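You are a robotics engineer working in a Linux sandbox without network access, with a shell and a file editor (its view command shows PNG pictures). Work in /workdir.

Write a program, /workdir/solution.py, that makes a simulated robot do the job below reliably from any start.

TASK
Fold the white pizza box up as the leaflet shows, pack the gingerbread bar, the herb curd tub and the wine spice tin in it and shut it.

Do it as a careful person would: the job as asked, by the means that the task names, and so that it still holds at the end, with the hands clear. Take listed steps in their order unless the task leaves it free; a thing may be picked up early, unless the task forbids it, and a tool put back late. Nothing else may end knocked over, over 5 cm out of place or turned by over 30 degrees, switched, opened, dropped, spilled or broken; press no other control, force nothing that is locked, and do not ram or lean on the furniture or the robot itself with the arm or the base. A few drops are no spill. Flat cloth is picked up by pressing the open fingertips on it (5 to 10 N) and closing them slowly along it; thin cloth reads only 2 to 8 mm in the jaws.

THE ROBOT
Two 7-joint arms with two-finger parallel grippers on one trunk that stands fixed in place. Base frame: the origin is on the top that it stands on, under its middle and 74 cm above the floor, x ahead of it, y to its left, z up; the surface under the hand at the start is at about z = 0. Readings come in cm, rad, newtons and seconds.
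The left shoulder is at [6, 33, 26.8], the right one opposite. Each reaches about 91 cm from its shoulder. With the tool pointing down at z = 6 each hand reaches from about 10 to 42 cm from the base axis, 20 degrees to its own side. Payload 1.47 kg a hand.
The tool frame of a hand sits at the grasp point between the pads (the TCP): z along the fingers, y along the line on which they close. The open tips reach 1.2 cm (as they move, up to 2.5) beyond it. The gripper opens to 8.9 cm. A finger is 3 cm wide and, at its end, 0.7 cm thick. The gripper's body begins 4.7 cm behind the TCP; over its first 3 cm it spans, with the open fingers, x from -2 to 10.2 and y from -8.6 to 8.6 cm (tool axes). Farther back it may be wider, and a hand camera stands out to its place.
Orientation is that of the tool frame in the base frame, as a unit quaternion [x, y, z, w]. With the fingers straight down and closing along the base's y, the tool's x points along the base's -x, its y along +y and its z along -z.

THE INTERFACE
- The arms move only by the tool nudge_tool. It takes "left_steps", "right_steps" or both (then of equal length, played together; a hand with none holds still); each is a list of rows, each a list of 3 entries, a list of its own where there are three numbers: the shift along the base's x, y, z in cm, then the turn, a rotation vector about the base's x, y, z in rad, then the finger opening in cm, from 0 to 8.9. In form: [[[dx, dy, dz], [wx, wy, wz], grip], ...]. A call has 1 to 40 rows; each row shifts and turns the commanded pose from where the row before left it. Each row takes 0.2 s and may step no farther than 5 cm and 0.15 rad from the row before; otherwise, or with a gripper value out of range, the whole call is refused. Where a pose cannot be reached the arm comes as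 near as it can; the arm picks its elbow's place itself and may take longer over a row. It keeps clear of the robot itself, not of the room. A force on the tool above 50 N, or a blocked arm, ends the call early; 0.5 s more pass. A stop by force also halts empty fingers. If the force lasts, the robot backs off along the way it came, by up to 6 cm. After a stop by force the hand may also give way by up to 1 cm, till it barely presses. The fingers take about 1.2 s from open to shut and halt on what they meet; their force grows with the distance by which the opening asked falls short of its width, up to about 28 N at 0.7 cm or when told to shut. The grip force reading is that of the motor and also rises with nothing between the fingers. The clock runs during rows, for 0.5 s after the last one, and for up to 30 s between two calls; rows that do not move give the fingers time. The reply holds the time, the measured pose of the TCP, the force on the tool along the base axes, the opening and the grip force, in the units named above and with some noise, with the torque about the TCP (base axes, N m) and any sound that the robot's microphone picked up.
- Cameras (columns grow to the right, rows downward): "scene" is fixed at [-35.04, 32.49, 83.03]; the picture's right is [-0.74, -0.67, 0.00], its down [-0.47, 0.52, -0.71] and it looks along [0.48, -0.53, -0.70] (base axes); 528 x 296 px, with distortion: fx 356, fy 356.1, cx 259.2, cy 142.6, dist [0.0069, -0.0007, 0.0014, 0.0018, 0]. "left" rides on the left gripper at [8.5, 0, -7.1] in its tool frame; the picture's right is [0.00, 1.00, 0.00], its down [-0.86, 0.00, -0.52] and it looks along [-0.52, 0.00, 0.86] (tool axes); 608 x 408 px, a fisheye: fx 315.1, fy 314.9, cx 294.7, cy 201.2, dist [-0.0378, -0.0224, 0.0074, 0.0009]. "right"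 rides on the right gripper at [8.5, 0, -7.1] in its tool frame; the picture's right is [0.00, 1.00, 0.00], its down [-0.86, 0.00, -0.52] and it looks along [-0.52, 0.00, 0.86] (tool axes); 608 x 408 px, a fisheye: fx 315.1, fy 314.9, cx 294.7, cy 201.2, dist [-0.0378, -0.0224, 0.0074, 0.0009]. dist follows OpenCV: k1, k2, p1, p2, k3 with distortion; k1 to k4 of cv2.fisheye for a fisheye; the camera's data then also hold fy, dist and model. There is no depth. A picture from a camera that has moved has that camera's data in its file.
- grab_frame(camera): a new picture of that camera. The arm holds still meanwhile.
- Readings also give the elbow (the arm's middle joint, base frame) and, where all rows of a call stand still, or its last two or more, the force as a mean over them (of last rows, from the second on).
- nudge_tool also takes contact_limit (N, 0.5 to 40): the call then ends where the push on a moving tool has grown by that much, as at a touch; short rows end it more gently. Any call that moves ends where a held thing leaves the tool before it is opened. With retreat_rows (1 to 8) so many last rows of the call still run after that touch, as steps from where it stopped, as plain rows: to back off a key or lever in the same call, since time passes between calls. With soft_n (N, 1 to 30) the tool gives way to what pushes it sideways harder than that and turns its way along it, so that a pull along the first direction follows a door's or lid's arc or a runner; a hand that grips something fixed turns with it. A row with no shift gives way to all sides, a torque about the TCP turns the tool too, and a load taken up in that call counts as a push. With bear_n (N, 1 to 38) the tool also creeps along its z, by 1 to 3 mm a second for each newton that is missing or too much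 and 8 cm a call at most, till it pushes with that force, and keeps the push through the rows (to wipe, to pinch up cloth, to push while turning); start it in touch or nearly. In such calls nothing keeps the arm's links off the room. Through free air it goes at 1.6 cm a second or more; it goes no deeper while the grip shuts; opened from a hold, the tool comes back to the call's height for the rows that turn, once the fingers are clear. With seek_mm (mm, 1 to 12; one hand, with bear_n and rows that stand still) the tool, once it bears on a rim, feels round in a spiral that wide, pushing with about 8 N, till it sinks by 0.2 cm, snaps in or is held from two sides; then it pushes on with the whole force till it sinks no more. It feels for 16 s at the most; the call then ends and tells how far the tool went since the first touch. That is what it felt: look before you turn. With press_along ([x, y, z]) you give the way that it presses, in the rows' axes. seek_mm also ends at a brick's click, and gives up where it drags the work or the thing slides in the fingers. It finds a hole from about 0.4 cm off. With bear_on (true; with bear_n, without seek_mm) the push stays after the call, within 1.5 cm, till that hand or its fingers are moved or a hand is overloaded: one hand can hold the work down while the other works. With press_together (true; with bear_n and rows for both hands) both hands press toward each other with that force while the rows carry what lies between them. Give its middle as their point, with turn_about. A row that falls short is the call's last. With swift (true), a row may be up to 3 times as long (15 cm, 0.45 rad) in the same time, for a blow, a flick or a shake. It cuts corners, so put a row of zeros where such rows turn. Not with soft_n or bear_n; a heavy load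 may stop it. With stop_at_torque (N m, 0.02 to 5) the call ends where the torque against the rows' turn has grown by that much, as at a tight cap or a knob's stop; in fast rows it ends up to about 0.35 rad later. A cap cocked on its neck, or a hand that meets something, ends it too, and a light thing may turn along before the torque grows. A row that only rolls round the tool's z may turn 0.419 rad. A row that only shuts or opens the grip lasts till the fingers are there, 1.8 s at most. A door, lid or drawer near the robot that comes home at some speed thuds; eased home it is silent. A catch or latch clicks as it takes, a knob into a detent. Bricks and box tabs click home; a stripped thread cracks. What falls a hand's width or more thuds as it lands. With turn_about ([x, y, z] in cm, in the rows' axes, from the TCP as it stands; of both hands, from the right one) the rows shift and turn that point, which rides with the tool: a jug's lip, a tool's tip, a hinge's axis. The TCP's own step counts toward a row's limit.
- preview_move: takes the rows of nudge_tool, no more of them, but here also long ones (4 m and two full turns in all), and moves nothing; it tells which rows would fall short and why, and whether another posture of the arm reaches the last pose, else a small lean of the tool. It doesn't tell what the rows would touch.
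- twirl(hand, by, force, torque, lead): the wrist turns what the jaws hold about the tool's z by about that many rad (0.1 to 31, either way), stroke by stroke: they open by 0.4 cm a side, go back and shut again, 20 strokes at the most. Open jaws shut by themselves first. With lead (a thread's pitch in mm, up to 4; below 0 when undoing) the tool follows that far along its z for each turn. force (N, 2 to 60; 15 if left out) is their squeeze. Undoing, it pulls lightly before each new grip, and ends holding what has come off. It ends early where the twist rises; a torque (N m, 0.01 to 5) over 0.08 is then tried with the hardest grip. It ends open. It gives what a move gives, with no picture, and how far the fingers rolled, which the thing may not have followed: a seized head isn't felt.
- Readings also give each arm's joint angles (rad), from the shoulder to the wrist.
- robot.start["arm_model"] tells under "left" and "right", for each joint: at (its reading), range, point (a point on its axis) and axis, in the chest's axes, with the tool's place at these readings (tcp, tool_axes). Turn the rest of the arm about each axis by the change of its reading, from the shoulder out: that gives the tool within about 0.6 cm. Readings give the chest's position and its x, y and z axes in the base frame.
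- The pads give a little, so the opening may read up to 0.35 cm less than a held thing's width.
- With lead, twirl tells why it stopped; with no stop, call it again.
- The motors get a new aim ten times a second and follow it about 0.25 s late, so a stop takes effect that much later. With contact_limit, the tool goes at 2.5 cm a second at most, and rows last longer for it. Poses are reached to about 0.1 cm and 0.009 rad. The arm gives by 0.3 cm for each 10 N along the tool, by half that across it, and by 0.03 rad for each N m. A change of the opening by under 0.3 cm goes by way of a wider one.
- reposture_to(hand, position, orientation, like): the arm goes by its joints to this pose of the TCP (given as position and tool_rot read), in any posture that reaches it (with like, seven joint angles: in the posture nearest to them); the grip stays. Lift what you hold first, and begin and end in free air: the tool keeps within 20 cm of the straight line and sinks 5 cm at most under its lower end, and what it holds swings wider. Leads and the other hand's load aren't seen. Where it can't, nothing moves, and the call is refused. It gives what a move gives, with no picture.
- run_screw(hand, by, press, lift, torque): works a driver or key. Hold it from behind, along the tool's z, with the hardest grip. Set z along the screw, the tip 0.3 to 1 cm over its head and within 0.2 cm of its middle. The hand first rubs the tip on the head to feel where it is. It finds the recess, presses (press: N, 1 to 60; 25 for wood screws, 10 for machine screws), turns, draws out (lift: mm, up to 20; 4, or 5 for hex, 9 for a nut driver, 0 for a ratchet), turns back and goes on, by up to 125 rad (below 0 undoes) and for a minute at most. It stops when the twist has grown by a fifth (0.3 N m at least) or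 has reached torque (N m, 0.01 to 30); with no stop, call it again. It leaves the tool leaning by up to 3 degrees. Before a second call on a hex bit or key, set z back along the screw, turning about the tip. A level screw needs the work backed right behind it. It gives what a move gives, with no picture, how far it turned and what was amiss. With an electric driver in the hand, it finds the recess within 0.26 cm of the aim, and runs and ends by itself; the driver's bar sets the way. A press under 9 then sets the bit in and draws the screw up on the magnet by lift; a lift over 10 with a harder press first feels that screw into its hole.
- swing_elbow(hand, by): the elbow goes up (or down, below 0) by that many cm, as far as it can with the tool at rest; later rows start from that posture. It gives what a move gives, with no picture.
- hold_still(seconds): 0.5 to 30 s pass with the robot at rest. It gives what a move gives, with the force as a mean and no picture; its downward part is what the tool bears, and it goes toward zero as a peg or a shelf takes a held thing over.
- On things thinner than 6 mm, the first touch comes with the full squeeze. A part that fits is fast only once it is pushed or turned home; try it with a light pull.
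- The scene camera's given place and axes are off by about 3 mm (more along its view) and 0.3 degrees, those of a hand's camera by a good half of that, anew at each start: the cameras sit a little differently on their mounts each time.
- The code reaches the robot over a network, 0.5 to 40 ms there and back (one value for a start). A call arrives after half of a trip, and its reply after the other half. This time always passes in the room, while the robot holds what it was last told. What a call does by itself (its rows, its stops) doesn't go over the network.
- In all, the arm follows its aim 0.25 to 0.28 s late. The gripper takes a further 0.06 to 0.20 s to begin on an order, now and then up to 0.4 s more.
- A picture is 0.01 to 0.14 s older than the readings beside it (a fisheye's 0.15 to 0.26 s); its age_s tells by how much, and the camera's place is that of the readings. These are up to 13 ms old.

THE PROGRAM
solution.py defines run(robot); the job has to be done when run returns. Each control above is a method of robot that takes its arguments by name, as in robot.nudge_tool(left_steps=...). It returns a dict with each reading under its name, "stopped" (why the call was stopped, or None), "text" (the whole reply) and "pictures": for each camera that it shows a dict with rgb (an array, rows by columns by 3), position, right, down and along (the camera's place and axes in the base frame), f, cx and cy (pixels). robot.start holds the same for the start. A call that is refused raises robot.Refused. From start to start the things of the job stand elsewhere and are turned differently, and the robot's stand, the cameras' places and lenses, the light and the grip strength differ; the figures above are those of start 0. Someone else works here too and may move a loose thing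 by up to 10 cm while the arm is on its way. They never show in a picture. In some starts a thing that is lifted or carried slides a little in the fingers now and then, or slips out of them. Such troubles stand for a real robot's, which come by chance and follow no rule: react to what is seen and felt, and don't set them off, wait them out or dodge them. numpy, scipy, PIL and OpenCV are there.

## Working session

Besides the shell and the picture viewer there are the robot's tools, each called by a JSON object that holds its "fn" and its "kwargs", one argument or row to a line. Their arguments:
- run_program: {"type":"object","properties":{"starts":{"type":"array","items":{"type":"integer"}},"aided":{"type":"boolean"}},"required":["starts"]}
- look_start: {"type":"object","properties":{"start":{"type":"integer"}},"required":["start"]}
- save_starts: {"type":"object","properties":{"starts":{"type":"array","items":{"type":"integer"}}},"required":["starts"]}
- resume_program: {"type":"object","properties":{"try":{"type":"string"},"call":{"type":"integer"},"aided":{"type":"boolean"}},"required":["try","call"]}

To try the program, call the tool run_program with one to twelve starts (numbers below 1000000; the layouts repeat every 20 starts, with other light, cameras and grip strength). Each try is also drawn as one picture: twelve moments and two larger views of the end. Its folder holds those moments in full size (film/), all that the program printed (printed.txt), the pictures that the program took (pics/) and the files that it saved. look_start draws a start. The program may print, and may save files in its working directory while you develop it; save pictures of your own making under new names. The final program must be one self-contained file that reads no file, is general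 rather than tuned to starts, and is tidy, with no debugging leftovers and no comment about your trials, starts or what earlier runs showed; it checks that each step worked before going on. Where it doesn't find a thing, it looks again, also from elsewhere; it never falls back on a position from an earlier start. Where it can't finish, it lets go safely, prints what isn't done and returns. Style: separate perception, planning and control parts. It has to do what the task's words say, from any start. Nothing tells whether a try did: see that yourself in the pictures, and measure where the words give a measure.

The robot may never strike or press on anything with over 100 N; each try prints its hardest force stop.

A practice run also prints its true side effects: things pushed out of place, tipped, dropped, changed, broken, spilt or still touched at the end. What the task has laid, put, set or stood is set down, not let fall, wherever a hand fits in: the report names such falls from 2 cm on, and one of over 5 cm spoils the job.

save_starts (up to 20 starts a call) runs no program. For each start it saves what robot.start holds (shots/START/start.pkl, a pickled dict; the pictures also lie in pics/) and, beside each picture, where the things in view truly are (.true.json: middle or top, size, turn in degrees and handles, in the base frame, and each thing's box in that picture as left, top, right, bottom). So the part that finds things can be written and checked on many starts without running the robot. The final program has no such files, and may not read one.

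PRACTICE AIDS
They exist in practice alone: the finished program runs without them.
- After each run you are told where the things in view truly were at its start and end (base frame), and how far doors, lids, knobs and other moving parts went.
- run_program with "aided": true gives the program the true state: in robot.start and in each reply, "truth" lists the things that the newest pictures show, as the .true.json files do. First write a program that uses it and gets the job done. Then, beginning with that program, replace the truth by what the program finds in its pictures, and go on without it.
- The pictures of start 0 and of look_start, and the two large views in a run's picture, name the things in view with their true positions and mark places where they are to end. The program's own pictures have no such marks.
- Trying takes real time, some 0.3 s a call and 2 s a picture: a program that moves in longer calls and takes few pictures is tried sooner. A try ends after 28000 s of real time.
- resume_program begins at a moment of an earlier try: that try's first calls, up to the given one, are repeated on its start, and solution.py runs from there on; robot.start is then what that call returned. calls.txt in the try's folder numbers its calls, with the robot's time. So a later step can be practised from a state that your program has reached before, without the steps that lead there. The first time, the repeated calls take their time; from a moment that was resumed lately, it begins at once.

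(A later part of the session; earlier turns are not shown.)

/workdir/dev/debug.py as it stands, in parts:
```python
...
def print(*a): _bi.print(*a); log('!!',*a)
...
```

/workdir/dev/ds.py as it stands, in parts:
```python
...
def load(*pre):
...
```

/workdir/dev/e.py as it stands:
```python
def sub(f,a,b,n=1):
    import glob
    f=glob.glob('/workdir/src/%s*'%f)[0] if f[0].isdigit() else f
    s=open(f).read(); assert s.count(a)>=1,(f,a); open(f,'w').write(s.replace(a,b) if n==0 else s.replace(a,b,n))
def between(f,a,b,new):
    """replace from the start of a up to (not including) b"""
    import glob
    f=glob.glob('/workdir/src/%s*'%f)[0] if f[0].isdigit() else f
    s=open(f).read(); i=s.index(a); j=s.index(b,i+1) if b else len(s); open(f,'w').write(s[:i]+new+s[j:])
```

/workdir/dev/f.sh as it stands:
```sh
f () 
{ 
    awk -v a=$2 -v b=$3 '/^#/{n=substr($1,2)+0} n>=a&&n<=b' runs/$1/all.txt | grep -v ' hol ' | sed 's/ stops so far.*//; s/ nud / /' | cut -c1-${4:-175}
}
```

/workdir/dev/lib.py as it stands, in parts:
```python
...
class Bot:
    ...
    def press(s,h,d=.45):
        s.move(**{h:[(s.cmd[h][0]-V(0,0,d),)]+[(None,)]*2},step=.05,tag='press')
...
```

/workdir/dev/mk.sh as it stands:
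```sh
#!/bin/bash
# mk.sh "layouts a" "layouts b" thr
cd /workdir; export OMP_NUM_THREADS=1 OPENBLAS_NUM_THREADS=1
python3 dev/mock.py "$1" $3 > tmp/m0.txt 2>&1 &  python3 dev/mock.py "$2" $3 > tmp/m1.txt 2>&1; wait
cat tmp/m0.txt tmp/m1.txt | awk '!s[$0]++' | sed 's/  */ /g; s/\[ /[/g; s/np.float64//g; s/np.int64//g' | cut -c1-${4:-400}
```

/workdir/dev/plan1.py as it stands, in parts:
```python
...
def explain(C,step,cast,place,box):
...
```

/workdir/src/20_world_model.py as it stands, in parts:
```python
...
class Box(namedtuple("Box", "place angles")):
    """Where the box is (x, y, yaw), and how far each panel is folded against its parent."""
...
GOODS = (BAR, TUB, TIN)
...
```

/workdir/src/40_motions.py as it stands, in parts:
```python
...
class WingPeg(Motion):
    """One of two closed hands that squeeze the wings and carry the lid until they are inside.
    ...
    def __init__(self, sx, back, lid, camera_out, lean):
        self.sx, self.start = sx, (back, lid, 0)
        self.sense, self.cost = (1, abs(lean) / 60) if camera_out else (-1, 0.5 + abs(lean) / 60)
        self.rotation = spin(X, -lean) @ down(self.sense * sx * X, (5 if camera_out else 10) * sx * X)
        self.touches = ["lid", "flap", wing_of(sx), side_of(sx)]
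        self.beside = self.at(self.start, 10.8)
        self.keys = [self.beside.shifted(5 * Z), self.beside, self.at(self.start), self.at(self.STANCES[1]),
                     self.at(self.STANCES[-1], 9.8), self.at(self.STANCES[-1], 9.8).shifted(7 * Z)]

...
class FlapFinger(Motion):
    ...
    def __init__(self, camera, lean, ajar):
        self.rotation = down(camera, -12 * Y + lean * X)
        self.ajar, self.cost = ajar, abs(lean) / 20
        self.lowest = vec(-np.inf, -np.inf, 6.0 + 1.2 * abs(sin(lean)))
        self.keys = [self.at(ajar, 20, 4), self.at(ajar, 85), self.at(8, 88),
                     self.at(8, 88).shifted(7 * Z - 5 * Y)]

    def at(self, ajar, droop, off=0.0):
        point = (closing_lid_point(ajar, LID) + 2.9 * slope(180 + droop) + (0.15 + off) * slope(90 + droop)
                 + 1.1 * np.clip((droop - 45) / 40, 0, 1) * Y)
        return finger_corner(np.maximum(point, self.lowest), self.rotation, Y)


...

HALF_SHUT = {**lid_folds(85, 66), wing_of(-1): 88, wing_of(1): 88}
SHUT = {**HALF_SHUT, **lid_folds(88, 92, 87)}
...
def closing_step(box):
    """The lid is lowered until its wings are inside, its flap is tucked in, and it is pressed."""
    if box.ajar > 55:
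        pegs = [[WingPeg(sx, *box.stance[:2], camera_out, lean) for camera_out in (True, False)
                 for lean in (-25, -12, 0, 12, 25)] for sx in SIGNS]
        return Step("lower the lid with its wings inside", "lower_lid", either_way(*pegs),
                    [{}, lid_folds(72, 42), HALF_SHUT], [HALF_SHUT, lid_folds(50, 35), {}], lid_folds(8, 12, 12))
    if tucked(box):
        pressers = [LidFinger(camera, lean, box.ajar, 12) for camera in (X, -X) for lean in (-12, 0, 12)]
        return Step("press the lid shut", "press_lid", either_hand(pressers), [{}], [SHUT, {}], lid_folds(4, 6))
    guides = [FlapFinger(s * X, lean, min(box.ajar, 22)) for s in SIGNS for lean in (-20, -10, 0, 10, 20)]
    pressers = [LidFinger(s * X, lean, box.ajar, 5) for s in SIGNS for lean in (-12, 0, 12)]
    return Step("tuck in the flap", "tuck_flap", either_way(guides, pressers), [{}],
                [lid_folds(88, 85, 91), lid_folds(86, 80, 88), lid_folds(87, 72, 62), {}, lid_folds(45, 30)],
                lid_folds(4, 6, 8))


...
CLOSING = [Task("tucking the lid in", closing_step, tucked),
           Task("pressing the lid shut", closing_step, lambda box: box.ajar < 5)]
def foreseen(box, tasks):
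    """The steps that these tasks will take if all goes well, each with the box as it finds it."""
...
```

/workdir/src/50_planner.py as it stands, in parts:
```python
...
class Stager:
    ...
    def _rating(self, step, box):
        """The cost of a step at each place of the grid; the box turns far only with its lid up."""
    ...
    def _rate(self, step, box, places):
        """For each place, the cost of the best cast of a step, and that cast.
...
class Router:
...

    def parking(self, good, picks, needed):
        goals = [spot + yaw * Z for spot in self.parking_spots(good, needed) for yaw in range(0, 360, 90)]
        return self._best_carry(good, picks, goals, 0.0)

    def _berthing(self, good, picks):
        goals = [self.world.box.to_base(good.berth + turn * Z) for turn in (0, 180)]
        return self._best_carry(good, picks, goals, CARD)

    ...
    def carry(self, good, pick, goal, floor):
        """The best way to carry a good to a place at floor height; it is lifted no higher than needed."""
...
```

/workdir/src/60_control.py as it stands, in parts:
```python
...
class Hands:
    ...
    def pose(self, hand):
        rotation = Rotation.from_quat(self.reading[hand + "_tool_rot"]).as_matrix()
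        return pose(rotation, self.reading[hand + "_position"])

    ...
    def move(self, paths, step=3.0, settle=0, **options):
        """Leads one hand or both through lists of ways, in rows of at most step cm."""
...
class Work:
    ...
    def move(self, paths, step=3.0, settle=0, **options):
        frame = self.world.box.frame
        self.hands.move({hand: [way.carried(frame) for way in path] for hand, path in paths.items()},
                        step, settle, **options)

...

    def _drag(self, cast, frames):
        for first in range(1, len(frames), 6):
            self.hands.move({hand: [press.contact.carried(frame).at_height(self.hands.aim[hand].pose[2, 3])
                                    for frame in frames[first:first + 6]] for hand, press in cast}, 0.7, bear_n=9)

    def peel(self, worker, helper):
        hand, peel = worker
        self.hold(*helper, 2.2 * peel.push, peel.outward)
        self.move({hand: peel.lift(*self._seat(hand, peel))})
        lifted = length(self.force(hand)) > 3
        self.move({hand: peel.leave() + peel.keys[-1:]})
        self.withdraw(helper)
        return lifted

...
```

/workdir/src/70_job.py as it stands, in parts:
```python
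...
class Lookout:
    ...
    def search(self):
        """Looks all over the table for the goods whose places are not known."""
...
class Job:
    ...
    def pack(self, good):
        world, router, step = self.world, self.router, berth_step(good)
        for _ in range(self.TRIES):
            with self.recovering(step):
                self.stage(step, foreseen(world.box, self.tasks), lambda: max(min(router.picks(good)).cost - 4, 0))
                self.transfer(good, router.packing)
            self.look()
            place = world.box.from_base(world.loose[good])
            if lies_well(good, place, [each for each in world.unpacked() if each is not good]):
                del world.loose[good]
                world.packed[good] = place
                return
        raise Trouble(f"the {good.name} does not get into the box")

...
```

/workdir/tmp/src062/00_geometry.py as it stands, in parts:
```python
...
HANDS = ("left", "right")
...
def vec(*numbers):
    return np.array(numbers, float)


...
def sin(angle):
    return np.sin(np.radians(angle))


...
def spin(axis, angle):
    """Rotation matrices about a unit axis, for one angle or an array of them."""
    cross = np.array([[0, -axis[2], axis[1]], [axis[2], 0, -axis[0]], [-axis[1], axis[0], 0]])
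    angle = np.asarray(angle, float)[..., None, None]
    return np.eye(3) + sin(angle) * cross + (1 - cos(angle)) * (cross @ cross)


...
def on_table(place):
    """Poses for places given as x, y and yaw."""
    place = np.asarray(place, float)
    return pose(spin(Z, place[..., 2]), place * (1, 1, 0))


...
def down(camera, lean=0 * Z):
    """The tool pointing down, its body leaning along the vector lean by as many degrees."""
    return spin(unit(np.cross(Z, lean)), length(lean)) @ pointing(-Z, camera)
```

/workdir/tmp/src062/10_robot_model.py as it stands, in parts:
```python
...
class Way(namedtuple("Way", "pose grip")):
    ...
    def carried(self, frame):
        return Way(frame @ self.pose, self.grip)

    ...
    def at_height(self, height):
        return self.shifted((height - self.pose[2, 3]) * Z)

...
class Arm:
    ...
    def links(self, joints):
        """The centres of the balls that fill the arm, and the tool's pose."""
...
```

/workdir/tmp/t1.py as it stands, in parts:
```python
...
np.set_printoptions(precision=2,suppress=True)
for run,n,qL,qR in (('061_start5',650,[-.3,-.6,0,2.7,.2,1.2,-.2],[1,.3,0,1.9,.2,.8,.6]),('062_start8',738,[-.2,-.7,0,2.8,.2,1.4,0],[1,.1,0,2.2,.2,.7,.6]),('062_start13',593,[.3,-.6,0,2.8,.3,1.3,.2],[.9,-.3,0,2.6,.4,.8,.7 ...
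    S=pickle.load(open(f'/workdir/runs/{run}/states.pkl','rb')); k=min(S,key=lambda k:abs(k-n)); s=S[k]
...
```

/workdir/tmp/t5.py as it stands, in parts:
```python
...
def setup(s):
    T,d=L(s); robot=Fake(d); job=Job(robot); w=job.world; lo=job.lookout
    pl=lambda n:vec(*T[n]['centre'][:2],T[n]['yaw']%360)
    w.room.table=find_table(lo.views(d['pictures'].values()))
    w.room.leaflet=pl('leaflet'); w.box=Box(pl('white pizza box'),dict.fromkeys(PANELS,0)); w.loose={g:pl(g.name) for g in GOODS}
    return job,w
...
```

```bash
cd /workdir && sed -n 1,60p dev/mock.py; cat > tmp/t7.py <<'EOF'
exec(open('tmp/t5.py').read().split('job,w=setup(16)')[0])
import pickle
for run,qs,place,sts in (('063_start16',{'left':[0.2,0,0,2.2,.1,1.4,1.5],'right':[.7,0,0,2.2,.4,1.2,2.3]},(15.8,16.2,253.8),0),('063_start2',{'right':[1.4,-.6,0,2.7,-.1,1.1,-1.7],'left':[.8,.2,0,1.8,.1,1.2,-2.4]},(26,12,180),0)):
    job,w=setup(int(run.split('start')[1]))
    for h,q in qs.items():
        P=np.linalg.inv(on_table(vec(*place)))@job.router.arms[h].links(np.array(q))[1]
        print(run,h,'cam',P[:3,0].round(2),'fingers',P[:3,2].round(2),P[:3,3].round(1))
EOF
python3 tmp/t7.py; . dev/f.sh; f 061_start5 636 668 200
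```

```text
"""Kinematic dry run of the whole job: mock.py "(layouts)" [explain threshold]"""
import sys,glob,time; sys.path.insert(0,'dev')
exec(compile(''.join(open(f).read() for f in sorted(glob.glob('src/*.py'))),'solution.py','exec'))
from layouts import L
np.set_printoptions(precision=1,suppress=True,linewidth=200)
src=open('dev/plan1.py').read(); exec(src[src.index('def desc'):src.index('def main')])
THR=float(sys.argv[2]) if len(sys.argv)>2 else 99
class Fake:
    class Refused(Exception): pass
    def __init__(s,d):
        s.start=d; s.r={k:v for k,v in d.items() if k!='pictures'}; s.r.update(stopped=None,text=''); s.n=0
        s.arms={h:Arm(d['arm_model'][h],vec(0,0,26.8)) for h in HANDS}
    def put(s,h,P,q=None):
        s.r[h+'_position']=P[:3,3]; s.r[h+'_tool_rot']=Rotation.from_matrix(P[:3,:3]).as_quat(); s.r[h+'_joint angles']=s.arms[h].solve(P)[0] if q is None else q
    def nudge_tool(s,**k):
        s.n+=1
        for h in HANDS:
            if h+'_steps' in k:
                P=pose(Rotation.from_quat(s.r[h+'_tool_rot']).as_matrix(),s.r[h+'_position'])
                for d,w,g in k[h+'_steps']:
                    assert length(np.array(d))<5 and length(np.array(w))<.15 and 0<=g<=8.9
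                    P=pose(Rotation.from_rotvec(w).as_matrix()@P[:3,:3],P[:3,3]+d)
                s.put(h,P); s.r[h+'_width']=g
        return dict(s.r)
    def reposture_to(s,hand,position,orientation,like):
        s.n+=1; s.put(hand,pose(Rotation.from_quat(orientation).as_matrix(),position),np.array(like)); return dict(s.r)
def terms(R,hand,balls,obstacle):
    room=R.world.room; c,r=balls; o=''
    for n,f,sl in (('leaf',room.leaflet_gap,slice(None)),('wall',room.wall_gap,slice(None)),('mast',room.mast_gap,slice(None)),('ped',room.pedestal_gap,Arm.BEFORE_ELBOW)):
        g=(f(c[...,sl,:])-r[sl]).reshape(-1,len(r[sl])); o+=' %s %.1f%s'%(n,g.min(),tuple(map(int,np.unravel_index(g.argmin(),g.shape))))
    return o+' box %.1f other %.1f wrist %.1f'%(R.clearance.box_gap(balls).min(),ball_gap(balls,obstacle).min(),length((c[...,Arm.WRIST,:]-R.arms[hand].shoulder)[...,:2]).min())
def dry(s):
    T,d=L(s); robot=Fake(d); job=Job(robot); w=job.world; out=[]; t0=time.time(); lo=job.lookout
    pl=lambda n:vec(*T[n]['centre'][:2],T[n]['yaw']%360)
    follow=job.pilot._follow
    def _follow(hand,routes):
        r=routes[0]
        if r.cost>8: out.append('~%s%.0f'%(hand[0],r.cost))
        job.vias=getattr(job,'vias',0)+len(r.postures)-1
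        if r.cost>THR:
            arm=job.router.arms[hand]; path=np.linspace([arm.solve(r.lift.pose)[0],*r.postures[:-1]],r.postures,17).transpose(1,0,2).reshape(-1,7)
            print('  route',hand,'%.0f'%r.cost,job.hands.pose(hand)[:3,3],r.lift.pose[:3,3],r.drop.pose[:3,3],path[0],path[-1],terms(job.router,hand,arm.balls(path,0),job.pilot.balls(other(hand))),'| other at',job.hands.pose(other(hand))[:3,3])
        follow(hand,routes)
    job.pilot._follow=_follow
    job.sights=[]
    def sight():
        P=w.box.corners; job.sights.append([(in_picture(job.hands.pose(h),P)&~hidden(apply(job.hands.pose(h),np.array([CAMERA_MOUNT])),P,job.pilot.balls(other(h)))).mean() for h in HANDS])
    def inspect(outcomes=({},),doubts=()):
        w.box=w.box.folded(outcomes[0]); job.pilot.overlook(w.box.corners); sight()
    lo.inspect=inspect; lo.confirm_box=lambda:None; lo.confirm_good=lo.confirm_release=lambda *a:None
    plan=job.stager.plan
    def _plan(step,later,may,*a):
        p=plan(step,later,may,*a); c=p.cost-(p.slide.cost if p.slide else 0)
        if p.in_the_way: return p
        if p.slide:
            out.append('>%d,%d,%d(%.0f)'%(*p.slide.places[-1],p.slide.cost))
            if p.slide.cost>THR: explain_slide(job.stager.clearance,p.slide,w.box)
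        else:
            out.append('%s%s%.0f'%((step.action or 'pk')[-4:].strip('_'),p.cast[0][0][0].upper(),c))
            if c>THR: explain(job.stager.clearance,step,p.cast,w.box.place,w.box)
063_start16 left cam [-1.  -0.1 -0.1] fingers [ 0.1 -0.4 -0.9] [-13.9  19.4  16.8]
063_start16 right cam [ 1.   0.1 -0.1] fingers [-0.  -0.4 -0.9] [12.7 19.7 17.7]
063_start2 right cam [ 1.   0.  -0.1] fingers [-0.1  0.1 -1. ] [13.5 18.3 18.3]
063_start2 left cam [ 1.  -0.   0.1] fingers [ 0.1  0.  -1. ] [-14.4  17.4  22.3]
#637 1108 L(-12.18 18.40 11.80) w0.00 F(0 1 -0) R(12.31 18.21 11.72) w0.00 F(1 -1 -0) d(0.2 0.0 -0) WT=82 BW=34 Ld=14 F=56 LS=90 LW=64 LFE=90 LBE=85 RS=90 RW=64 RBE=85
#638 1111 L(-8.81 18.35 11.88) w0.00 F(-4 -0 -0) R(8.77 18.26 11.65) w0.00 F(6 1 0) d(-0.1 0.1 0) WT=82 BW=32 Ld=14 F=56 LS=90 LW=104 LFE=90 LBE=85 RS=90 RW=102 RBE=85
#639 1113 L(-8.61 9.90 14.74) w0.00 F(-3 -1 1) R(8.72 9.81 14.53) w0.00 F(3 0 1) d(-0.1 -0.1 -0) WT=82 BW=55 Ld=27 F=56 LS=90 LW=106 LFE=90 LBE=87 RS=90 RW=101 RBE=87
#640 1115 L(-8.69 2.96 13.41) w0.00 F(-4 0 -0) R(8.74 3.11 13.27) w0.00 F(3 0 1) d(-0.1 -0.1 -0) WT=82 BW=76 Ld=33 F=56 LS=90 LW=103 LFE=90 LBE=89 RS=90 RW=99 RBE=89
#641 1117 L(-8.67 -1.65 10.38) w0.00 F(-2 -1 -0) R(8.68 -1.72 10.30) w0.00 F(2 -0 1) d(-0.1 -0.6 -0) WT=82 IW=97 Ld=40 F=56 LS=90 LW=102 LFE=90 RS=90 RW=100 RFE=90 RBE=90
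#642 1119 L(-8.61 -3.55 8.09) w0.00 F(-1 -0 1) R(8.67 -3.63 7.88) w0.00 F(2 -1 1) d(0.0 -0.9 -0) FW=90 WT=82 IW=97 Ld=49 F=56 LS=90 LW=99 LFE=90 RS=90 RW=98 RFE=90
#643 1120 L(-8.75 -4.14 6.15) w0.00 F(-2 -2 1) R(8.56 -4.19 5.89) w0.00 F(1 0 -1) d(-0.0 -0.8 -2) FW=90 WT=82 IW=97 Ld=65 F=56 LS=90 LW=97 LFE=90 RS=90 RW=95 RFE=90
#644 1123 L(-11.30 -4.20 6.10) w0.00 F(-1 -0 0) R(11.31 -4.22 5.84) w0.00 F(0 0 0) d(0.0 -0.7 -2) FW=90 WT=82 IW=97 Ld=64 F=56 LS=90 LW=88 LFE=90 RS=90 RW=88 RFE=90
#645 1124 L(-11.37 -4.12 13.10) w0.00 F(0 -0 0) R(11.34 -4.02 12.97) w0.00 F(-1 -0 -0) d(0.0 -0.7 -2) FW=90 WT=82 IW=97 Ld=64 F=56 LS=90 LW=88 LFE=90 RS=90 RW=88 RFE=90
#646 1127 rep R(9.38 14.42 34.83) w0.00 F(0 -0 -1) q[ 1.1 -0.6 -0.   2.4 -0.1  0.7  1.3] d(0.0 -0.7 -2) 
#647 1129 rep L(0.70 -16.82 34.85) w0.00 F(0 1 -1) q[-1.  -0.8 -0.   2.4  0.5  1.8 -0.8] d(0.0 -0.7 -2) 
>>>   saw [ 32.4  24.7 194.2] moved [ 0.1  0.8 -1.2] BW=85(83) Ld=61(64) F=56(56)
>>> == tuck in the flap t1130
#652 1134 rep L(0.01 -11.03 13.83) w0.00 F(-1 -0 0) q[-0.3 -0.6 -0.   2.7  0.2  1.2 -0.2] d(0.3 0.0 -0) 
#653 1135 rep R(-0.05 8.19 11.76) w0.00 F(0 1 -0) q[1.  0.3 0.  1.9 0.2 0.8 0.6] d(0.3 0.0 -0) 
#658 1141 R(-0.02 4.71 6.98) w0.00 F(0 -0 3) d(0.3 0.0 -0) FW=90 WT=82 IW=97 BW=90 Ld=66 F=56 LS=90 LW=88 LFE=90 LBE=90 RS=90 RW=88
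#659 1143 L(0.02 -9.88 10.24) w0.00 F(1 -1 1) R(-0.02 4.68 6.97) w0.00 F(-1 -1 3) d(0.3 0.0 -0) FW=90 WT=82 IW=97 BW=90 Ld=66 F=56 LS=90 LW=88 LFE=90 LBE=90 RS=90 RW=88
#660 1146 L(0.04 -6.46 7.96) w0.00 F(1 -10 2) R(-0.06 5.17 6.84) w0.00 F(2 7 5) d(0.3 0.3 1) FW=90 WT=82 IW=97 BW=85 Ld=73 F=124 LS=90 LW=88 LFE=90 LBE=89 RS=90 RW=88
#661 1148 L(0.06 -6.78 6.42) w0.00 F(-0 -8 0) R(-0.14 4.93 6.49) w0.00 F(0 5 6) d(0.3 0.7 1) FW=90 WT=82 IW=97 BW=86 Ld=78 F=118 LS=90 LW=88 LFE=90 LBE=89 RS=90 RW=88
#662 1150 L(0.04 -7.09 5.48) w0.00 F(-1 -4 0) R(-0.14 4.73 6.19) w0.00 F(1 6 8) d(0.3 0.7 1) FW=89 WT=82 IW=97 BW=87 Ld=80 F=114 LS=90 LW=88 LFE=90 LBE=89 RS=90 RW=88
#663 1152 L(0.10 -11.69 12.60) w0.00 F(0 -1 0) R(-0.16 4.58 6.05) w0.00 F(-1 0 5) d(0.3 0.7 1) FW=89 WT=82 IW=97 BW=88 Ld=81 F=93 LS=90 LW=88 LFE=90 LBE=90 RS=90 RW=88
#664 1154 R(0.07 5.51 12.44) w0.00 F(-0 -1 0) d(0.3 0.7 1) FW=89 WT=82 IW=97 BW=88 Ld=81 F=93 LS=90 LW=88 LFE=90 LBE=90 RS=90 RW=88
#665 1156 rep L(0.98 -17.11 34.66) w0.00 F(0 0 -0) q[-1.  -0.8 -0.   2.4  0.5  1.8 -0.9] d(0.3 0.7 1) 
#666 1158 rep R(9.12 14.76 34.74) w0.00 F(-0 1 0) q[ 1.1 -0.5 -0.   2.4 -0.1  0.7  1.3] d(0.3 0.7 1) 
>>>   saw [ 32.6  24.2 194.8] err [ 0.3  0.2 -0.2] BW=88(88) Ld=83(81) F=85(93)
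>>> == press the lid shut t1159
```

```bash
cd /workdir && cat > tmp/t7.py <<'EOF'
exec(open('tmp/t5.py').read().split('job,w=setup(16)')[0])
import pickle
for run in ('061_start5','062_start8','062_start13','063_start2','063_start16'):
    job,w=setup(int(run.split('start')[1])); A=open('runs/%s/all.txt'%run).read().split('\n')
    i=[k for k,l in enumerate(A) if 'lower the lid' in l][0]
    j=[k for k in range(i,len(A)) if re.search(r'nud L\(-?1[12]\.\d+ 1[6-9]\.\d+ 1[012].*R\(',A[k])][0]
    place=[vec(*map(float,re.search(r'saw \[([^]]*)\]',l)[1].split())) for l in A[:j] if 'saw [' in l][-1]
    for h in HANDS:
        l=[l for l in A[i:j] if ' rep %s('%h[0].upper() in l][-1]; q=np.array(list(map(float,re.search(r'q\[([^]]*)\]',l)[1].split())))
        P=np.linalg.inv(on_table(place))@job.router.arms[h].links(q)[1]
        print(run,h,'cam',P[:3,0].round(2).tolist(),'fingers',P[:3,2].round(2).tolist(),P[:3,3].round(1))
    if '062' in run:
        for l in A[j+1:j+8]: print('   ',re.sub(r' (w0\.0\d|WT=\d+|IW=\d+|FW=\d+|.FE=\d+|.S=\d+)','',l)[:170])
EOF
python3 tmp/t7.py; sed -n 60,100p dev/mock.py
```

```text
061_start5 left cam [-0.99, 0.09, -0.05] fingers [0.08, 0.45, -0.89] [-11.7  20.6  20.6]
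061_start5 right cam [-0.97, 0.0, 0.23] fingers [-0.23, -0.25, -0.94] [12.8 17.5 21.2]
062_start8 left cam [-0.99, -0.1, -0.01] fingers [0.03, -0.18, -0.98] [-15.8  16.2  22.8]
062_start8 right cam [1.0, 0.03, -0.03] fingers [-0.03, -0.16, -0.99] [13.9 18.2 17.8]
    #725 1321 nud L(-8.80 17.41 12.33) F(-4 -0 -1) R(8.71 17.52 12.11) F(4 1 1) d(-0.1 0.1 -0) BW=32 Ld=19 F=57 LW=103 LBE=85 RW=104 RBE=85 
    #726 1323 nud L(-8.68 9.79 14.67) F(-3 0 1) R(8.75 9.92 14.50) F(3 1 1) d(-0.0 -0.1 -0) BW=52 Ld=31 F=57 LW=104 LBE=87 RW=101 RBE=87 
    #727 1325 nud L(-8.72 2.98 13.55) F(-5 -0 0) R(8.83 2.81 13.24) F(5 -0 2) d(-0.0 -0.1 -1) BW=69 Ld=40 F=57 LW=100 LBE=88 RW=98 RBE=88 
    #728 1327 nud L(-8.80 -1.81 10.46) F(-3 -0 -1) R(8.82 -2.03 10.43) F(3 -1 3) d(-0.0 -0.1 -0) Ld=56 F=57 LW=96 LBE=88 RW=97 RBE=89 
    #729 1329 nud L(-8.86 -3.65 8.33) F(-6 -2 4) R(8.84 -3.90 8.37) F(5 -2 5) d(-0.0 0.0 -0) Ld=59 F=57 LW=95 LBE=109 RW=95 RBE=108 
    #730 1331 nud L(-8.95 -4.14 6.46) F(-9 -2 5) R(9.18 -4.50 6.27) F(9 -2 5) d(0.1 0.1 -0) Ld=60 F=57 LW=94 LBE=112 RW=94 RBE=111 
    #731 1333 nud L(-11.34 -4.29 6.12) F(-0 -1 -0) R(11.38 -4.19 5.97) F(1 0 1) d(0.0 0.1 1) Ld=59 F=57 LW=89 LBE=89 RW=89 RBE=89 
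062_start13 left cam [0.97, 0.03, 0.24] fingers [0.24, -0.0, -0.97] [-12.8  17.6  17.4]
062_start13 right cam [0.99, -0.02, -0.11] fingers [-0.11, -0.0, -0.99] [ 4.1 17.6 30. ]
    #581 1057 nud L(-8.75 18.00 11.75) F(-4 -0 -1) R(8.64 18.04 11.74) F(4 0 0) d(-0.1 -0.1 0) BW=31 Ld=15 F=58 LW=104 LBE=84 RW=104 RBE=83 
    #582 1059 nud L(-8.64 9.93 14.78) F(-3 -0 0) R(8.60 9.91 14.58) F(2 1 1) d(-0.1 -0.3 0) BW=55 Ld=25 F=58 LW=105 LBE=87 RW=102 RBE=87 
    #583 1061 nud L(-8.61 3.03 13.51) F(-3 -1 0) R(8.55 2.90 13.38) F(3 0 0) d(0.0 -0.3 0) BW=76 Ld=32 F=58 LW=102 LBE=89 RW=102 RBE=88 
    #584 1063 nud L(-8.62 -1.66 10.47) F(-2 -1 -1) R(8.62 -1.87 10.59) F(2 -1 3) d(0.0 -0.3 0) Ld=52 F=58 LW=96 LBE=89 RW=99 RBE=88 
    #585 1065 nud L(-8.67 -3.54 8.62) F(2 -7 14) R(8.52 -4.01 8.80) F(-1 -3 10) d(-0.1 -0.2 0) Ld=59 F=58 LW=96 RW=97 
    #586 1067 nud L(-11.38 -3.61 8.19) F(1 -3 6) R(11.23 -3.56 8.01) F(-0 -0 -0) d(-0.3 0.3 0) Ld=59 F=58 LW=90 RW=94 
    #587 1068 nud L(-11.34 -3.56 14.78) F(-1 -1 -1) R(11.21 -3.57 15.19) F(-0 -0 -0) d(-0.6 0.2 -1) Ld=58 F=58 LW=89 RW=88 
063_start2 left cam [0.99, -0.02, 0.11] fingers [0.11, 0.02, -0.99] [-14.5  17.6  22.3]
063_start2 right cam [1.0, 0.01, -0.08] fingers [-0.08, 0.07, -0.99] [13.4 18.5 18.3]
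063_start16 left cam [-0.99, -0.08, -0.11] fingers [0.13, -0.43, -0.89] [-13.9  19.4  16.8]
063_start16 right cam [1.0, 0.05, -0.05] fingers [-0.02, -0.42, -0.91] [12.7 19.7 17.7]
            if c>THR: explain(job.stager.clearance,step,p.cast,w.box.place,w.box)
        return p
    job.stager.plan=_plan
    def act(*cast):
        job.work.move({h:[m.keys[0] if isinstance(m,Press) else m.keys[-1]] for h,m in cast}); return True
    for n in 'peel fold_side fold_ear roll_front raise_lid lift_lid bend_lid fold_wing lower_lid tuck_flap press_lid'.split(): setattr(job.work,n,act)
    def slide(sl):
        w.box=Box(sl.places[-1],w.box.angles); job.work.move({h:[m.keys[0].opened(0)] for h,m in sl.cast})
    job.work.slide=slide; job.work.take=lambda *a:None
    def bring(good,c):
        job.hands.move({c.pick.hand:c.path+[c.release.shifted(7*Z)]}); P=c.release.pose@np.linalg.inv(grasp_on(good,c.pick.pitch).pose)
        w.loose[good]=vec(*P[:2,3],np.degrees(np.arctan2(P[1,0],P[0,0]))*(good is BAR)); out.append('%s%s:%d,%d(%.0f)'%(good.name[:1],c.pick.hand[0].upper(),*P[:2,3],c.cost))
    job.work.bring=bring
    def _take(good,c):
        if c.cost>THR:
            h=c.pick.hand; arm=job.router.arms[h]; q,ok=arm.solve(np.array([p.pose for p in c.path])); b=arm.balls(q,good.width)
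            load=apply(np.array([p.pose for p in c.path])@np.linalg.inv(grasp_on(good,c.pick.pitch).pose),good_rim(good))
            print('  carry',s,good.name,'%.0f'%c.cost,c.pick,c.grasp.pose[:2,3],'box',w.box.place,'to',c.release.pose[:3,3],'strain',Clearance.strain(q).max().round(1),'ok',ok.all(),'j7',q[::6,6],terms(job.router,h,b,(np.zeros((1,3))-99,vec(1))),'load %.1f'%job.stager.clearance.box_gap((load,0)).min(),'goods',[round(float(ball_gap(b,good_balls(*e)).min()),1) for e in w.goods(good)])
    job.work.take=_take
    try:
        w.room.table=find_table(lo.views(d['pictures'].values())); job.pilot.raise_hands(); job.pilot.overlook(Pilot.AHEAD)
        w.room.leaflet=pl('leaflet'); w.box=Box(pl('white pizza box'),dict.fromkeys(PANELS,0)); w.loose={g:pl(g.name) for g in GOODS}
        inspect(); job.run()
    except Trouble as t: out.append('FAIL %s'%t)
    print(s,'%.0fs'%(time.time()-t0),'v%d'%job.vias,'sight %.2f %.2f'%(np.mean(job.sights),np.max(job.sights,1).min()),' '.join(out),flush=True)
for s in eval(sys.argv[1]): dry(s)
```

```bash
cd /workdir && cat > tmp/ed.py <<'EOF'
exec(open('dev/e.py').read())
between('60','''    def _drag(self, cast, frames):''','''    def peel(self''','''    def _drag(self, cast, frames):
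        """The fingertips creep over the card all the while, so it is dragged briskly."""
        self.hands.move({hand: [press.contact.carried(frame).at_height(self.hands.aim[hand].pose[2, 3])
                                for frame in frames[3::3]] for hand, press in cast}, 1.5, bear_n=9)

''')
sub('40','''        self.sense, self.cost = (1, abs(lean) / 60) if camera_out else (-1, 0.5 + abs(lean) / 60)
        self.rotation = spin(X, -lean) @ down(self.sense * sx * X, (5 if camera_out else 10) * sx * X)
''','''        self.sense = 1 if camera_out else -1
        self.cost = 0.5 * (not camera_out) + abs(lean - 12) / 30
        self.rotation = spin(X, lean) @ down(self.sense * sx * X, 14 * sx * X)
''')
sub('40','for lean in (-25, -12, 0, 12, 25)]','for lean in PEG_LEANS]')
sub('40','HALF_SHUT = {','PEG_LEANS = (-12, 0, 12, 25)\nHALF_SHUT = {')
sub('50','''    def parking(self, good, picks''','''    def awkwardness(self, good):
        """What speaks against packing a good with the box where it is; a relay can make up for the carry."""
        picks = self.picks(good)
        taking = min(picks).cost
        return max(taking - 4, 0) + np.clip(self._berthing(good, picks).cost - taking - 5, 0, 10)

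    def parking(self, good, picks''')
sub('70','lambda: max(min(router.picks(good)).cost - 4, 0))','partial(router.awkwardness, good))')
EOF
python3 tmp/ed.py; grep -n -A8 'def down\|def spin\|def pointing' src/00*; cat > tmp/t8.py <<'EOF'
exec(open('tmp/t5.py').read().split('job,w=setup(16)')[0])
for lean in (-25,25):
    p=WingPeg(1,34,14,True,lean); print(lean,p.rotation[:,2],p.rotation[:,0])
EOF
python3 tmp/t8.py; cat dev/build.py
```

```text
74:def spin(axis, angle):
75-    """Rotation matrices about a unit axis, for one angle or an array of them."""
76-    cross = np.array([[0, -axis[2], axis[1]], [axis[2], 0, -axis[0]], [-axis[1], axis[0], 0]])
77-    angle = np.asarray(angle, float)[..., None, None]
78-    return np.eye(3) + sin(angle) * cross + (1 - cos(angle)) * (cross @ cross)
79-
80-
81-def pose(rotation, position):
82-    matrix = np.zeros(np.shape(rotation)[:-2] + (4, 4))
--
126:def pointing(fingers, camera):
127-    """The tool's rotation with its fingers along one direction and its camera toward another."""
128-    z = unit(fingers)
129-    x = unit(camera - z * (camera @ z))
130-    return np.column_stack([x, np.cross(z, x), z])
131-
132-
133:def down(camera, lean=0 * Z):
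134-    """The tool pointing down, its body leaning along the vector lean by as many degrees."""
135-    return spin(unit(np.cross(Z, lean)), length(lean)) @ pointing(-Z, camera)
-25 [-0.2 -0.4 -0.9] [ 1.  -0.1 -0.2]
25 [-0.2  0.4 -0.9] [ 1.   0.1 -0.2]
"""build.py [final] [until=NAME] [resume=RUNDIR:CALL] [verbose]"""
import sys,glob,pickle,base64
a=dict(x.split('=',1) if '=' in x else (x,1) for x in sys.argv[1:])
s=''.join(open(f).read() for f in sorted(glob.glob('/workdir/src/*.py')))
if 'final' not in a:
    R,n=None,0
    if 'resume' in a:
        d,n=a['resume'].split(':'); n=int(n); d=glob.glob('/workdir/runs/%s*'%d); assert len(d)==1,d
        S=pickle.load(open(d[0]+'/states.pkl','rb')); R=base64.b64encode(pickle.dumps(S[n])).decode(); print(d[0])
    s+='\nUNTIL=%r; RESUME=%r; N0=%d; VERBOSE=%r; COUNT_REFUSED=1; CHEAT=%r\n'%(a.get('until'),R,n,'verbose' in a,'cheat' in a)+open('/workdir/dev/debug.py').read()
    if 'extra' in a: s+=open(a['extra']).read()
compile(s,'solution.py','exec'); open('/workdir/solution.py','w').write(s); print(len(s.split('\n')),'lines')
```

```bash
cd /workdir && cat > tmp/ed.py <<'EOF'
exec(open('dev/e.py').read())
sub('40','down(camera, -12 * Y + lean * X)\n        self.ajar, self.cost = ajar','down(camera, -20 * Y + lean * X)\n        self.ajar, self.cost = ajar')
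sub('40','6.0 + 1.2 * abs(sin(lean))','6.15 + 1.2 * abs(sin(lean))')
sub('40','+ 1.1 * np.clip((droop - 45)','+ 0.9 * np.clip((droop - 45)')
EOF
python3 tmp/ed.py; pkill -f mock.py; python3 dev/build.py resume=063_start16:835 && (nohup dev/mk.sh "(2,16,10,0,1,3,4,5,6,7,8,9,11,12,13,14,15,17,18,19)" "()" 8 420 > tmp/mockall.txt 2>&1 &)
```

```text
/workdir/runs/063_start16
2695 lines
```

{"fn": "resume_program", "kwargs": {
  "try": "063_start16",
  "call": 835,
  "aided": true
}}

```text
start 16: the program ran to its end; ended at 1586 s after 24 calls; force stops 0; side effects: none; picture: runs/064_start16/film.png
truly, at the start (base frame, cm): white pizza box middle [14.2, 15.1, 0.2], turned 163.0 degrees; gingerbread bar middle [16.2, -23.5, 1.0], turned 6.0 degrees; white pizza box inside top [14.2, 14.9, 0.3], turned 163.0 degrees; herb curd tub middle [38.8, 29.8, 1.3], turned -42.0 degrees; wine spice tin middle [29.6, 45.1, 1.1], turned 87.0 degrees; leaflet middle [43.5, 0.2, 13.3], turned -103.0 degrees; white pizza box left side middle [24.3, 12.0, 0.2], turned to 0.0 degrees (shut 90.0, open 0.0); white pizza box left front ear middle [27.6, 22.7, 0.2], turned to -0.0 degrees (shut 90.0, open 0.0); white pizza box left back ear middle [21.1, 1.4, 0.2], turned to 0.0 degrees (shut 90.0, open 0.0); white pizza box inner wall middle [19.0, 30.9, 0.2], turned to 0.0 degrees (shut 90.0, open 0.0); white pizza box wall top middle [18.2, 28.3, 0.2], turned to -0.0 degrees (shut 90.0, open 0.0); white pizza box left lid wing middle [17.0, -8.7, 0.2], turned to 0.0 degrees (shut 90.0, open 0.0); white pizza box front wall middle [17.4, 25.7, 0.2], turned to -0.0 degrees (shut 90.0, open 0.0); white pizza box back wall middle [11.0, 4.5, 0.2], turned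 to -0.0 degrees (shut 90.0, open 0.0)
truly, at the end (base frame, cm): white pizza box middle [18.0, 16.1, 0.2], turned -105.0 degrees; gingerbread bar middle [22.9, 15.0, 1.3], turned 75.0 degrees; white pizza box inside top [18.2, 16.1, 0.3], turned -105.0 degrees; herb curd tub middle [14.9, 13.9, 1.6], turned -28.0 degrees; wine spice tin middle [17.0, 20.2, 1.4], turned 41.0 degrees; white pizza box lid flap middle [41.5, 9.7, 15.4], turned to 58.4 degrees (shut 90.0, open 0.0); white pizza box right lid wing middle [33.1, 3.2, 9.3], turned to 63.3 degrees (shut 90.0, open 0.0); white pizza box left lid wing middle [37.6, 19.6, 9.3], turned to 63.5 degrees (shut 90.0, open 0.0); white pizza box lid middle [36.2, 11.2, 7.9], turned to 16.6 degrees (shut 90.0, open 0.0); leaflet middle [43.5, 0.2, 13.3], turned -103.0 degrees; white pizza box left side middle [20.2, 24.1, 2.6], turned to 88.7 degrees (shut 90.0, open 0.0); white pizza box right back ear middle [24.9, 8.5, 2.6], turned to 82.5 degrees (shut 90.0, open 0.0); white pizza box left back ear middle [27.9, 19.2, 2.6], turned to 81.7 degrees (shut 90.0, open 0.0); white pizza box right side middle [15.8, 8.2, 2.6], turned to 89.1 degrees (shut 90.0, open 0.0); white pizza box wall top middle [9.9, 18.3, 5.0], turned to 82.3 degrees (shut 90.0, open 0.0); white pizza box back wall middle [28.4, 13.3, 1.2], turned to 26.8 degrees (shut 90.0, open 0.0)
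truly, parts that move: white pizza box left side turns from 90 (shut) to 0 (open) degrees: 0 at the start, 0 to 161 on the way, 88.7 at the end; white pizza box left front ear turns from 90 (shut) to 0 (open) degrees: -0 at the start, -78.5 to 164.3 on the way, 89.9 at the end; white pizza box left back ear turns from 90 (shut) to 0 (open) degrees: 0 at the start, -78.5 to 157.8 on the way, 81.7 at the end; white pizza box inner wall turns from 90 (shut) to 0 (open) degrees: 0 at the start, 0 to 107.9 on the way, 96.8 at the end; white pizza box wall top turns from 90 (shut) to 0 (open) degrees: -0 at the start, -0 to 97.1 on the way, 82.3 at the end; white pizza box left lid wing turns from 90 (shut) to 0 (open) degrees: 0 at the start, 0 to 123.4 on the way, 63.5 at the end; white pizza box front wall turns from 90 (shut) to 0 (open) degrees: -0 at the start, -0 to 90.6 on the way, 89.5 at the end; white pizza box back wall turns from 90 (shut) to 0 (open) degrees: -0 at the start, -0.2 to 90.5 on the way, 26.8 at the end
Could not lower the lid with its wings inside, as there is no room for it.
Could not lower the lid with its wings inside, as there is no room for it.
Could not lower the lid with its wings inside, as there is no room for it.
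Could not lower the lid with its wings inside, as there is no room for it.
Could not lower the lid with its wings inside, as there is no room for it.
Could not lower the lid with its wings inside, as there is no room for it.
Stopped, as tucking the lid in does not succeed. Not done: tucking the lid in, pressing the lid shut.
```

```bash
cd /workdir; cat runs/064_start16/log.txt | head -5; sed 's/  */ /g' tmp/m0.txt | grep -E '^[0-9]' | sed 's/^\([0-9]* [0-9]*s\).*wing/\1/' | cut -c1-200; cat > tmp/t8.py <<'EOF'
exec(open('tmp/t5.py').read().split('job,w=setup(16)')[0])
import pickle
S=pickle.load(open('runs/063_start16/states.pkl','rb'))[835]
job,w=setup(16); w.box=Box(*S['box']); w.loose={}; Gd={g.name:g for g in GOODS}; w.packed={Gd[n]:p for n,p in S['packed'].items()}
G=job.stager.GRID
later=foreseen(w.box,CLOSING)
for step,box in later:
    r=job.stager._rating(step,box); i=np.argsort(r)[:6]; print(step.name,(r<5).sum(),[(tuple(map(int,G[k])),round(float(r[k]),1)) for k in i])
    if step.action=='lower_lid':
        for k in i[:2]:
            c,casts=job.stager._rate(step,box,G[k:k+1]); explain(job.stager.clearance,step,casts[0],G[k],box)
EOF
python3 tmp/t8.py | sed 's/  */ /g; s/np.int64//g'
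```

```text
#835 == lower the lid with its wings inside t1569
#835   cast L:WingPeg R:WingPeg c64.0 
#835 !! Could not lower the lid with its wings inside, as there is no room for it.
#839   saw [ 18.3  16.3 253.8] err [ 0.3  0.2 -1.2]
#839 NOT felt right
2 73sR0 pkL0 gR:20,-4(5) pkL1 hR:13,-7(4) >24,12,180(0) pkR1 wL:27,14(3) lidL3 flapL2 lidL0
16 106sL3 pkR0 gL:20,16(3) >16,12,240(0) pkR1 hL:12,10(3) pkR1 wL:15,16(3) >22,7,405(6) lidR142 >22,8,405(0) lidR142 >22,8,405(0) lidR142 >22,8,405(0) lidR142 >22,8,405(0) lidR142 >22,8,405(0) lidR142
10 153sR1 pkR0 gR:24,-6(9) pkR0 gR:35,15(3) pkR1 hR:30,21(3) pkR1 wL:36,23(2) lidL4 flapL1 lidR0
0 87sR0 pkR0 gR:26,2(6) pkR2 hL:18,1(2) >34,24,285(0) pkR1 wR:30,26(3) lidL2 flapR0 lidR0
1 80sR0 pkR0 gR:26,2(3) pkL2 hR:18,1(3) pkR1 wL:20,7(3) >26,4,180(0) lidL1 flapL1 lidL0
3 77sR3 >28,-8,105(0) pkL0 gR:23,-9(3) pkL1 hR:29,-4(2) pkL1 wL:31,-10(2) lidR2 flapR1 lidL0
4 111sL0 >34,16,255(0) pkR0 gR:38,14(8) pkR1 hR:30,13(4) pkR1 wR:32,19(3) lidL2 flapR0 lidL0
5 73sR1 >34,24,285(0) pkR0 gR:38,25(5) pkR1 hL:32,20(3) pkR1 wR:30,26(3) lidL2 flapR0 lidR0
6 74sR0 pkR0 gR:24,6(8) >24,8,180(0) pkR1 hL:20,10(3) pkR1 wL:27,10(2) lidL2 flapL2 lidL0
7 83sR0 pkL0 gR:26,-1(4) pkL2 hL:18,-2(2) pkR1 wR:20,3(2) >34,24,285(0) lidL2 flapR0 lidR0
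8 83sL0 pkR0 gR:30,21(5) >24,16,195(0) pkR1 hR:20,17(3) pkR1 wL:26,19(2) lidL2 flapL3 lidR0
9 88sR1 pkR0 gR:12,-6(5) pkR0 gL:22,10(3) pkR1 hL:14,9(9) pkR1 wL:16,15(3) >34,28,285(1) lidL2 flapR1 lidR0
lower the lid with its wings inside 0 [((20, 24, 255), 33.5), ((20, 16, 195), 37.1), ((16, 12, 240), 38.0), ((20, 24, 225), 45.5), ((14, 16, 225), 46.0), ((12, 16, 225), 54.6)]
 lower the lid with its wings inside [ 20. 24. 255.] lying [9.0, 5.9, 5.9]
 left WingPeg tip[-12.3 19. 11. ] cam[-1. -0.1 -0.2] own 0.8 box 3.7(k4 b0) c [0. 0. 0. 0. 3. 0.5] leaf 5.3 mast 18.3 ped 2.9 tab 8.9 j5 [0.2 0.2 0.2 0.2 0.1 0.1] j6 [1.3 1.1 1.1 1.3 1.1 1.4] j7 [1.2 1.2 1.2 1.2 0.9 0.9] 
 right WingPeg tip[12.3 19. 11. ] cam[-1. 0. 0.2] own 0.9 box 3.6(k4 b2) c [0. 0. 0. 0. 1.1 0. ] leaf 3.0 mast 3.5 ped 6.7 tab 9.4 j5 [ 0.2 0.2 0.2 0. -0.1 -0.1] j6 [0.7 0.5 0.6 0.6 0.3 0.5] j7 [-0.5 -0.5 -0.5 -0.1 0.2 0.2] 
 hands 5.8 arms 1.4 ((5), (30)) ((5), (18))
 lower the lid with its wings inside [ 20. 16. 195.] lying [0.0, 0.0, 0.0]
 right WingPeg tip[-12.3 19. 11. ] cam[1. 0.1 0.2] own 1.3 box 3.7(k4 b3) c [10. 85. 4.6 0. 0. 0. ] leaf -1.5 mast 13.1 ped 14.4 tab 8.9 j5 [0.3 0.3 0.4 0.4 0.4 0.4] j6 [1.2 1. 1. 1. 1. 1.1] j7 [-2.9 -2.9 -2.9 -2.6 -2.6 -2.5] 
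 left WingPeg tip[12.3 19. 11. ] cam[ 1. -0.1 -0.2] own 0.8 box 3.7(k4 b1) c [0. 0. 0. 0. 1.8 0.2] leaf 17.7 mast 1.5 ped 4.4 tab 8.9 j5 [-0.2 -0.2 -0.2 -0.2 -0.2 -0.2] j6 [1.3 1.1 1.1 1.2 1. 1.4] j7 [-1.3 -1.3 -1.3 -1.3 -1.1 -1.2] 
 hands 5.4 arms -1.4 ((4), (25)) ((2), (21))
tuck in the flap 334 [((20, 4, 120), 0.0), ((26, 24, 135), 0.0), ((26, 28, 150), 0.0), ((20, 8, 120), 0.0), ((28, 28, 150), 0.0), ((28, 28, 135), 0.0)]
press the lid shut 999 [((16, -16, 255), 0.0), ((20, 12, 315), 0.0), ((20, 12, 330), 0.0), ((20, 12, 345), 0.0), ((20, -8, 345), 0.0), ((20, -4, 0), 0.0)]
```

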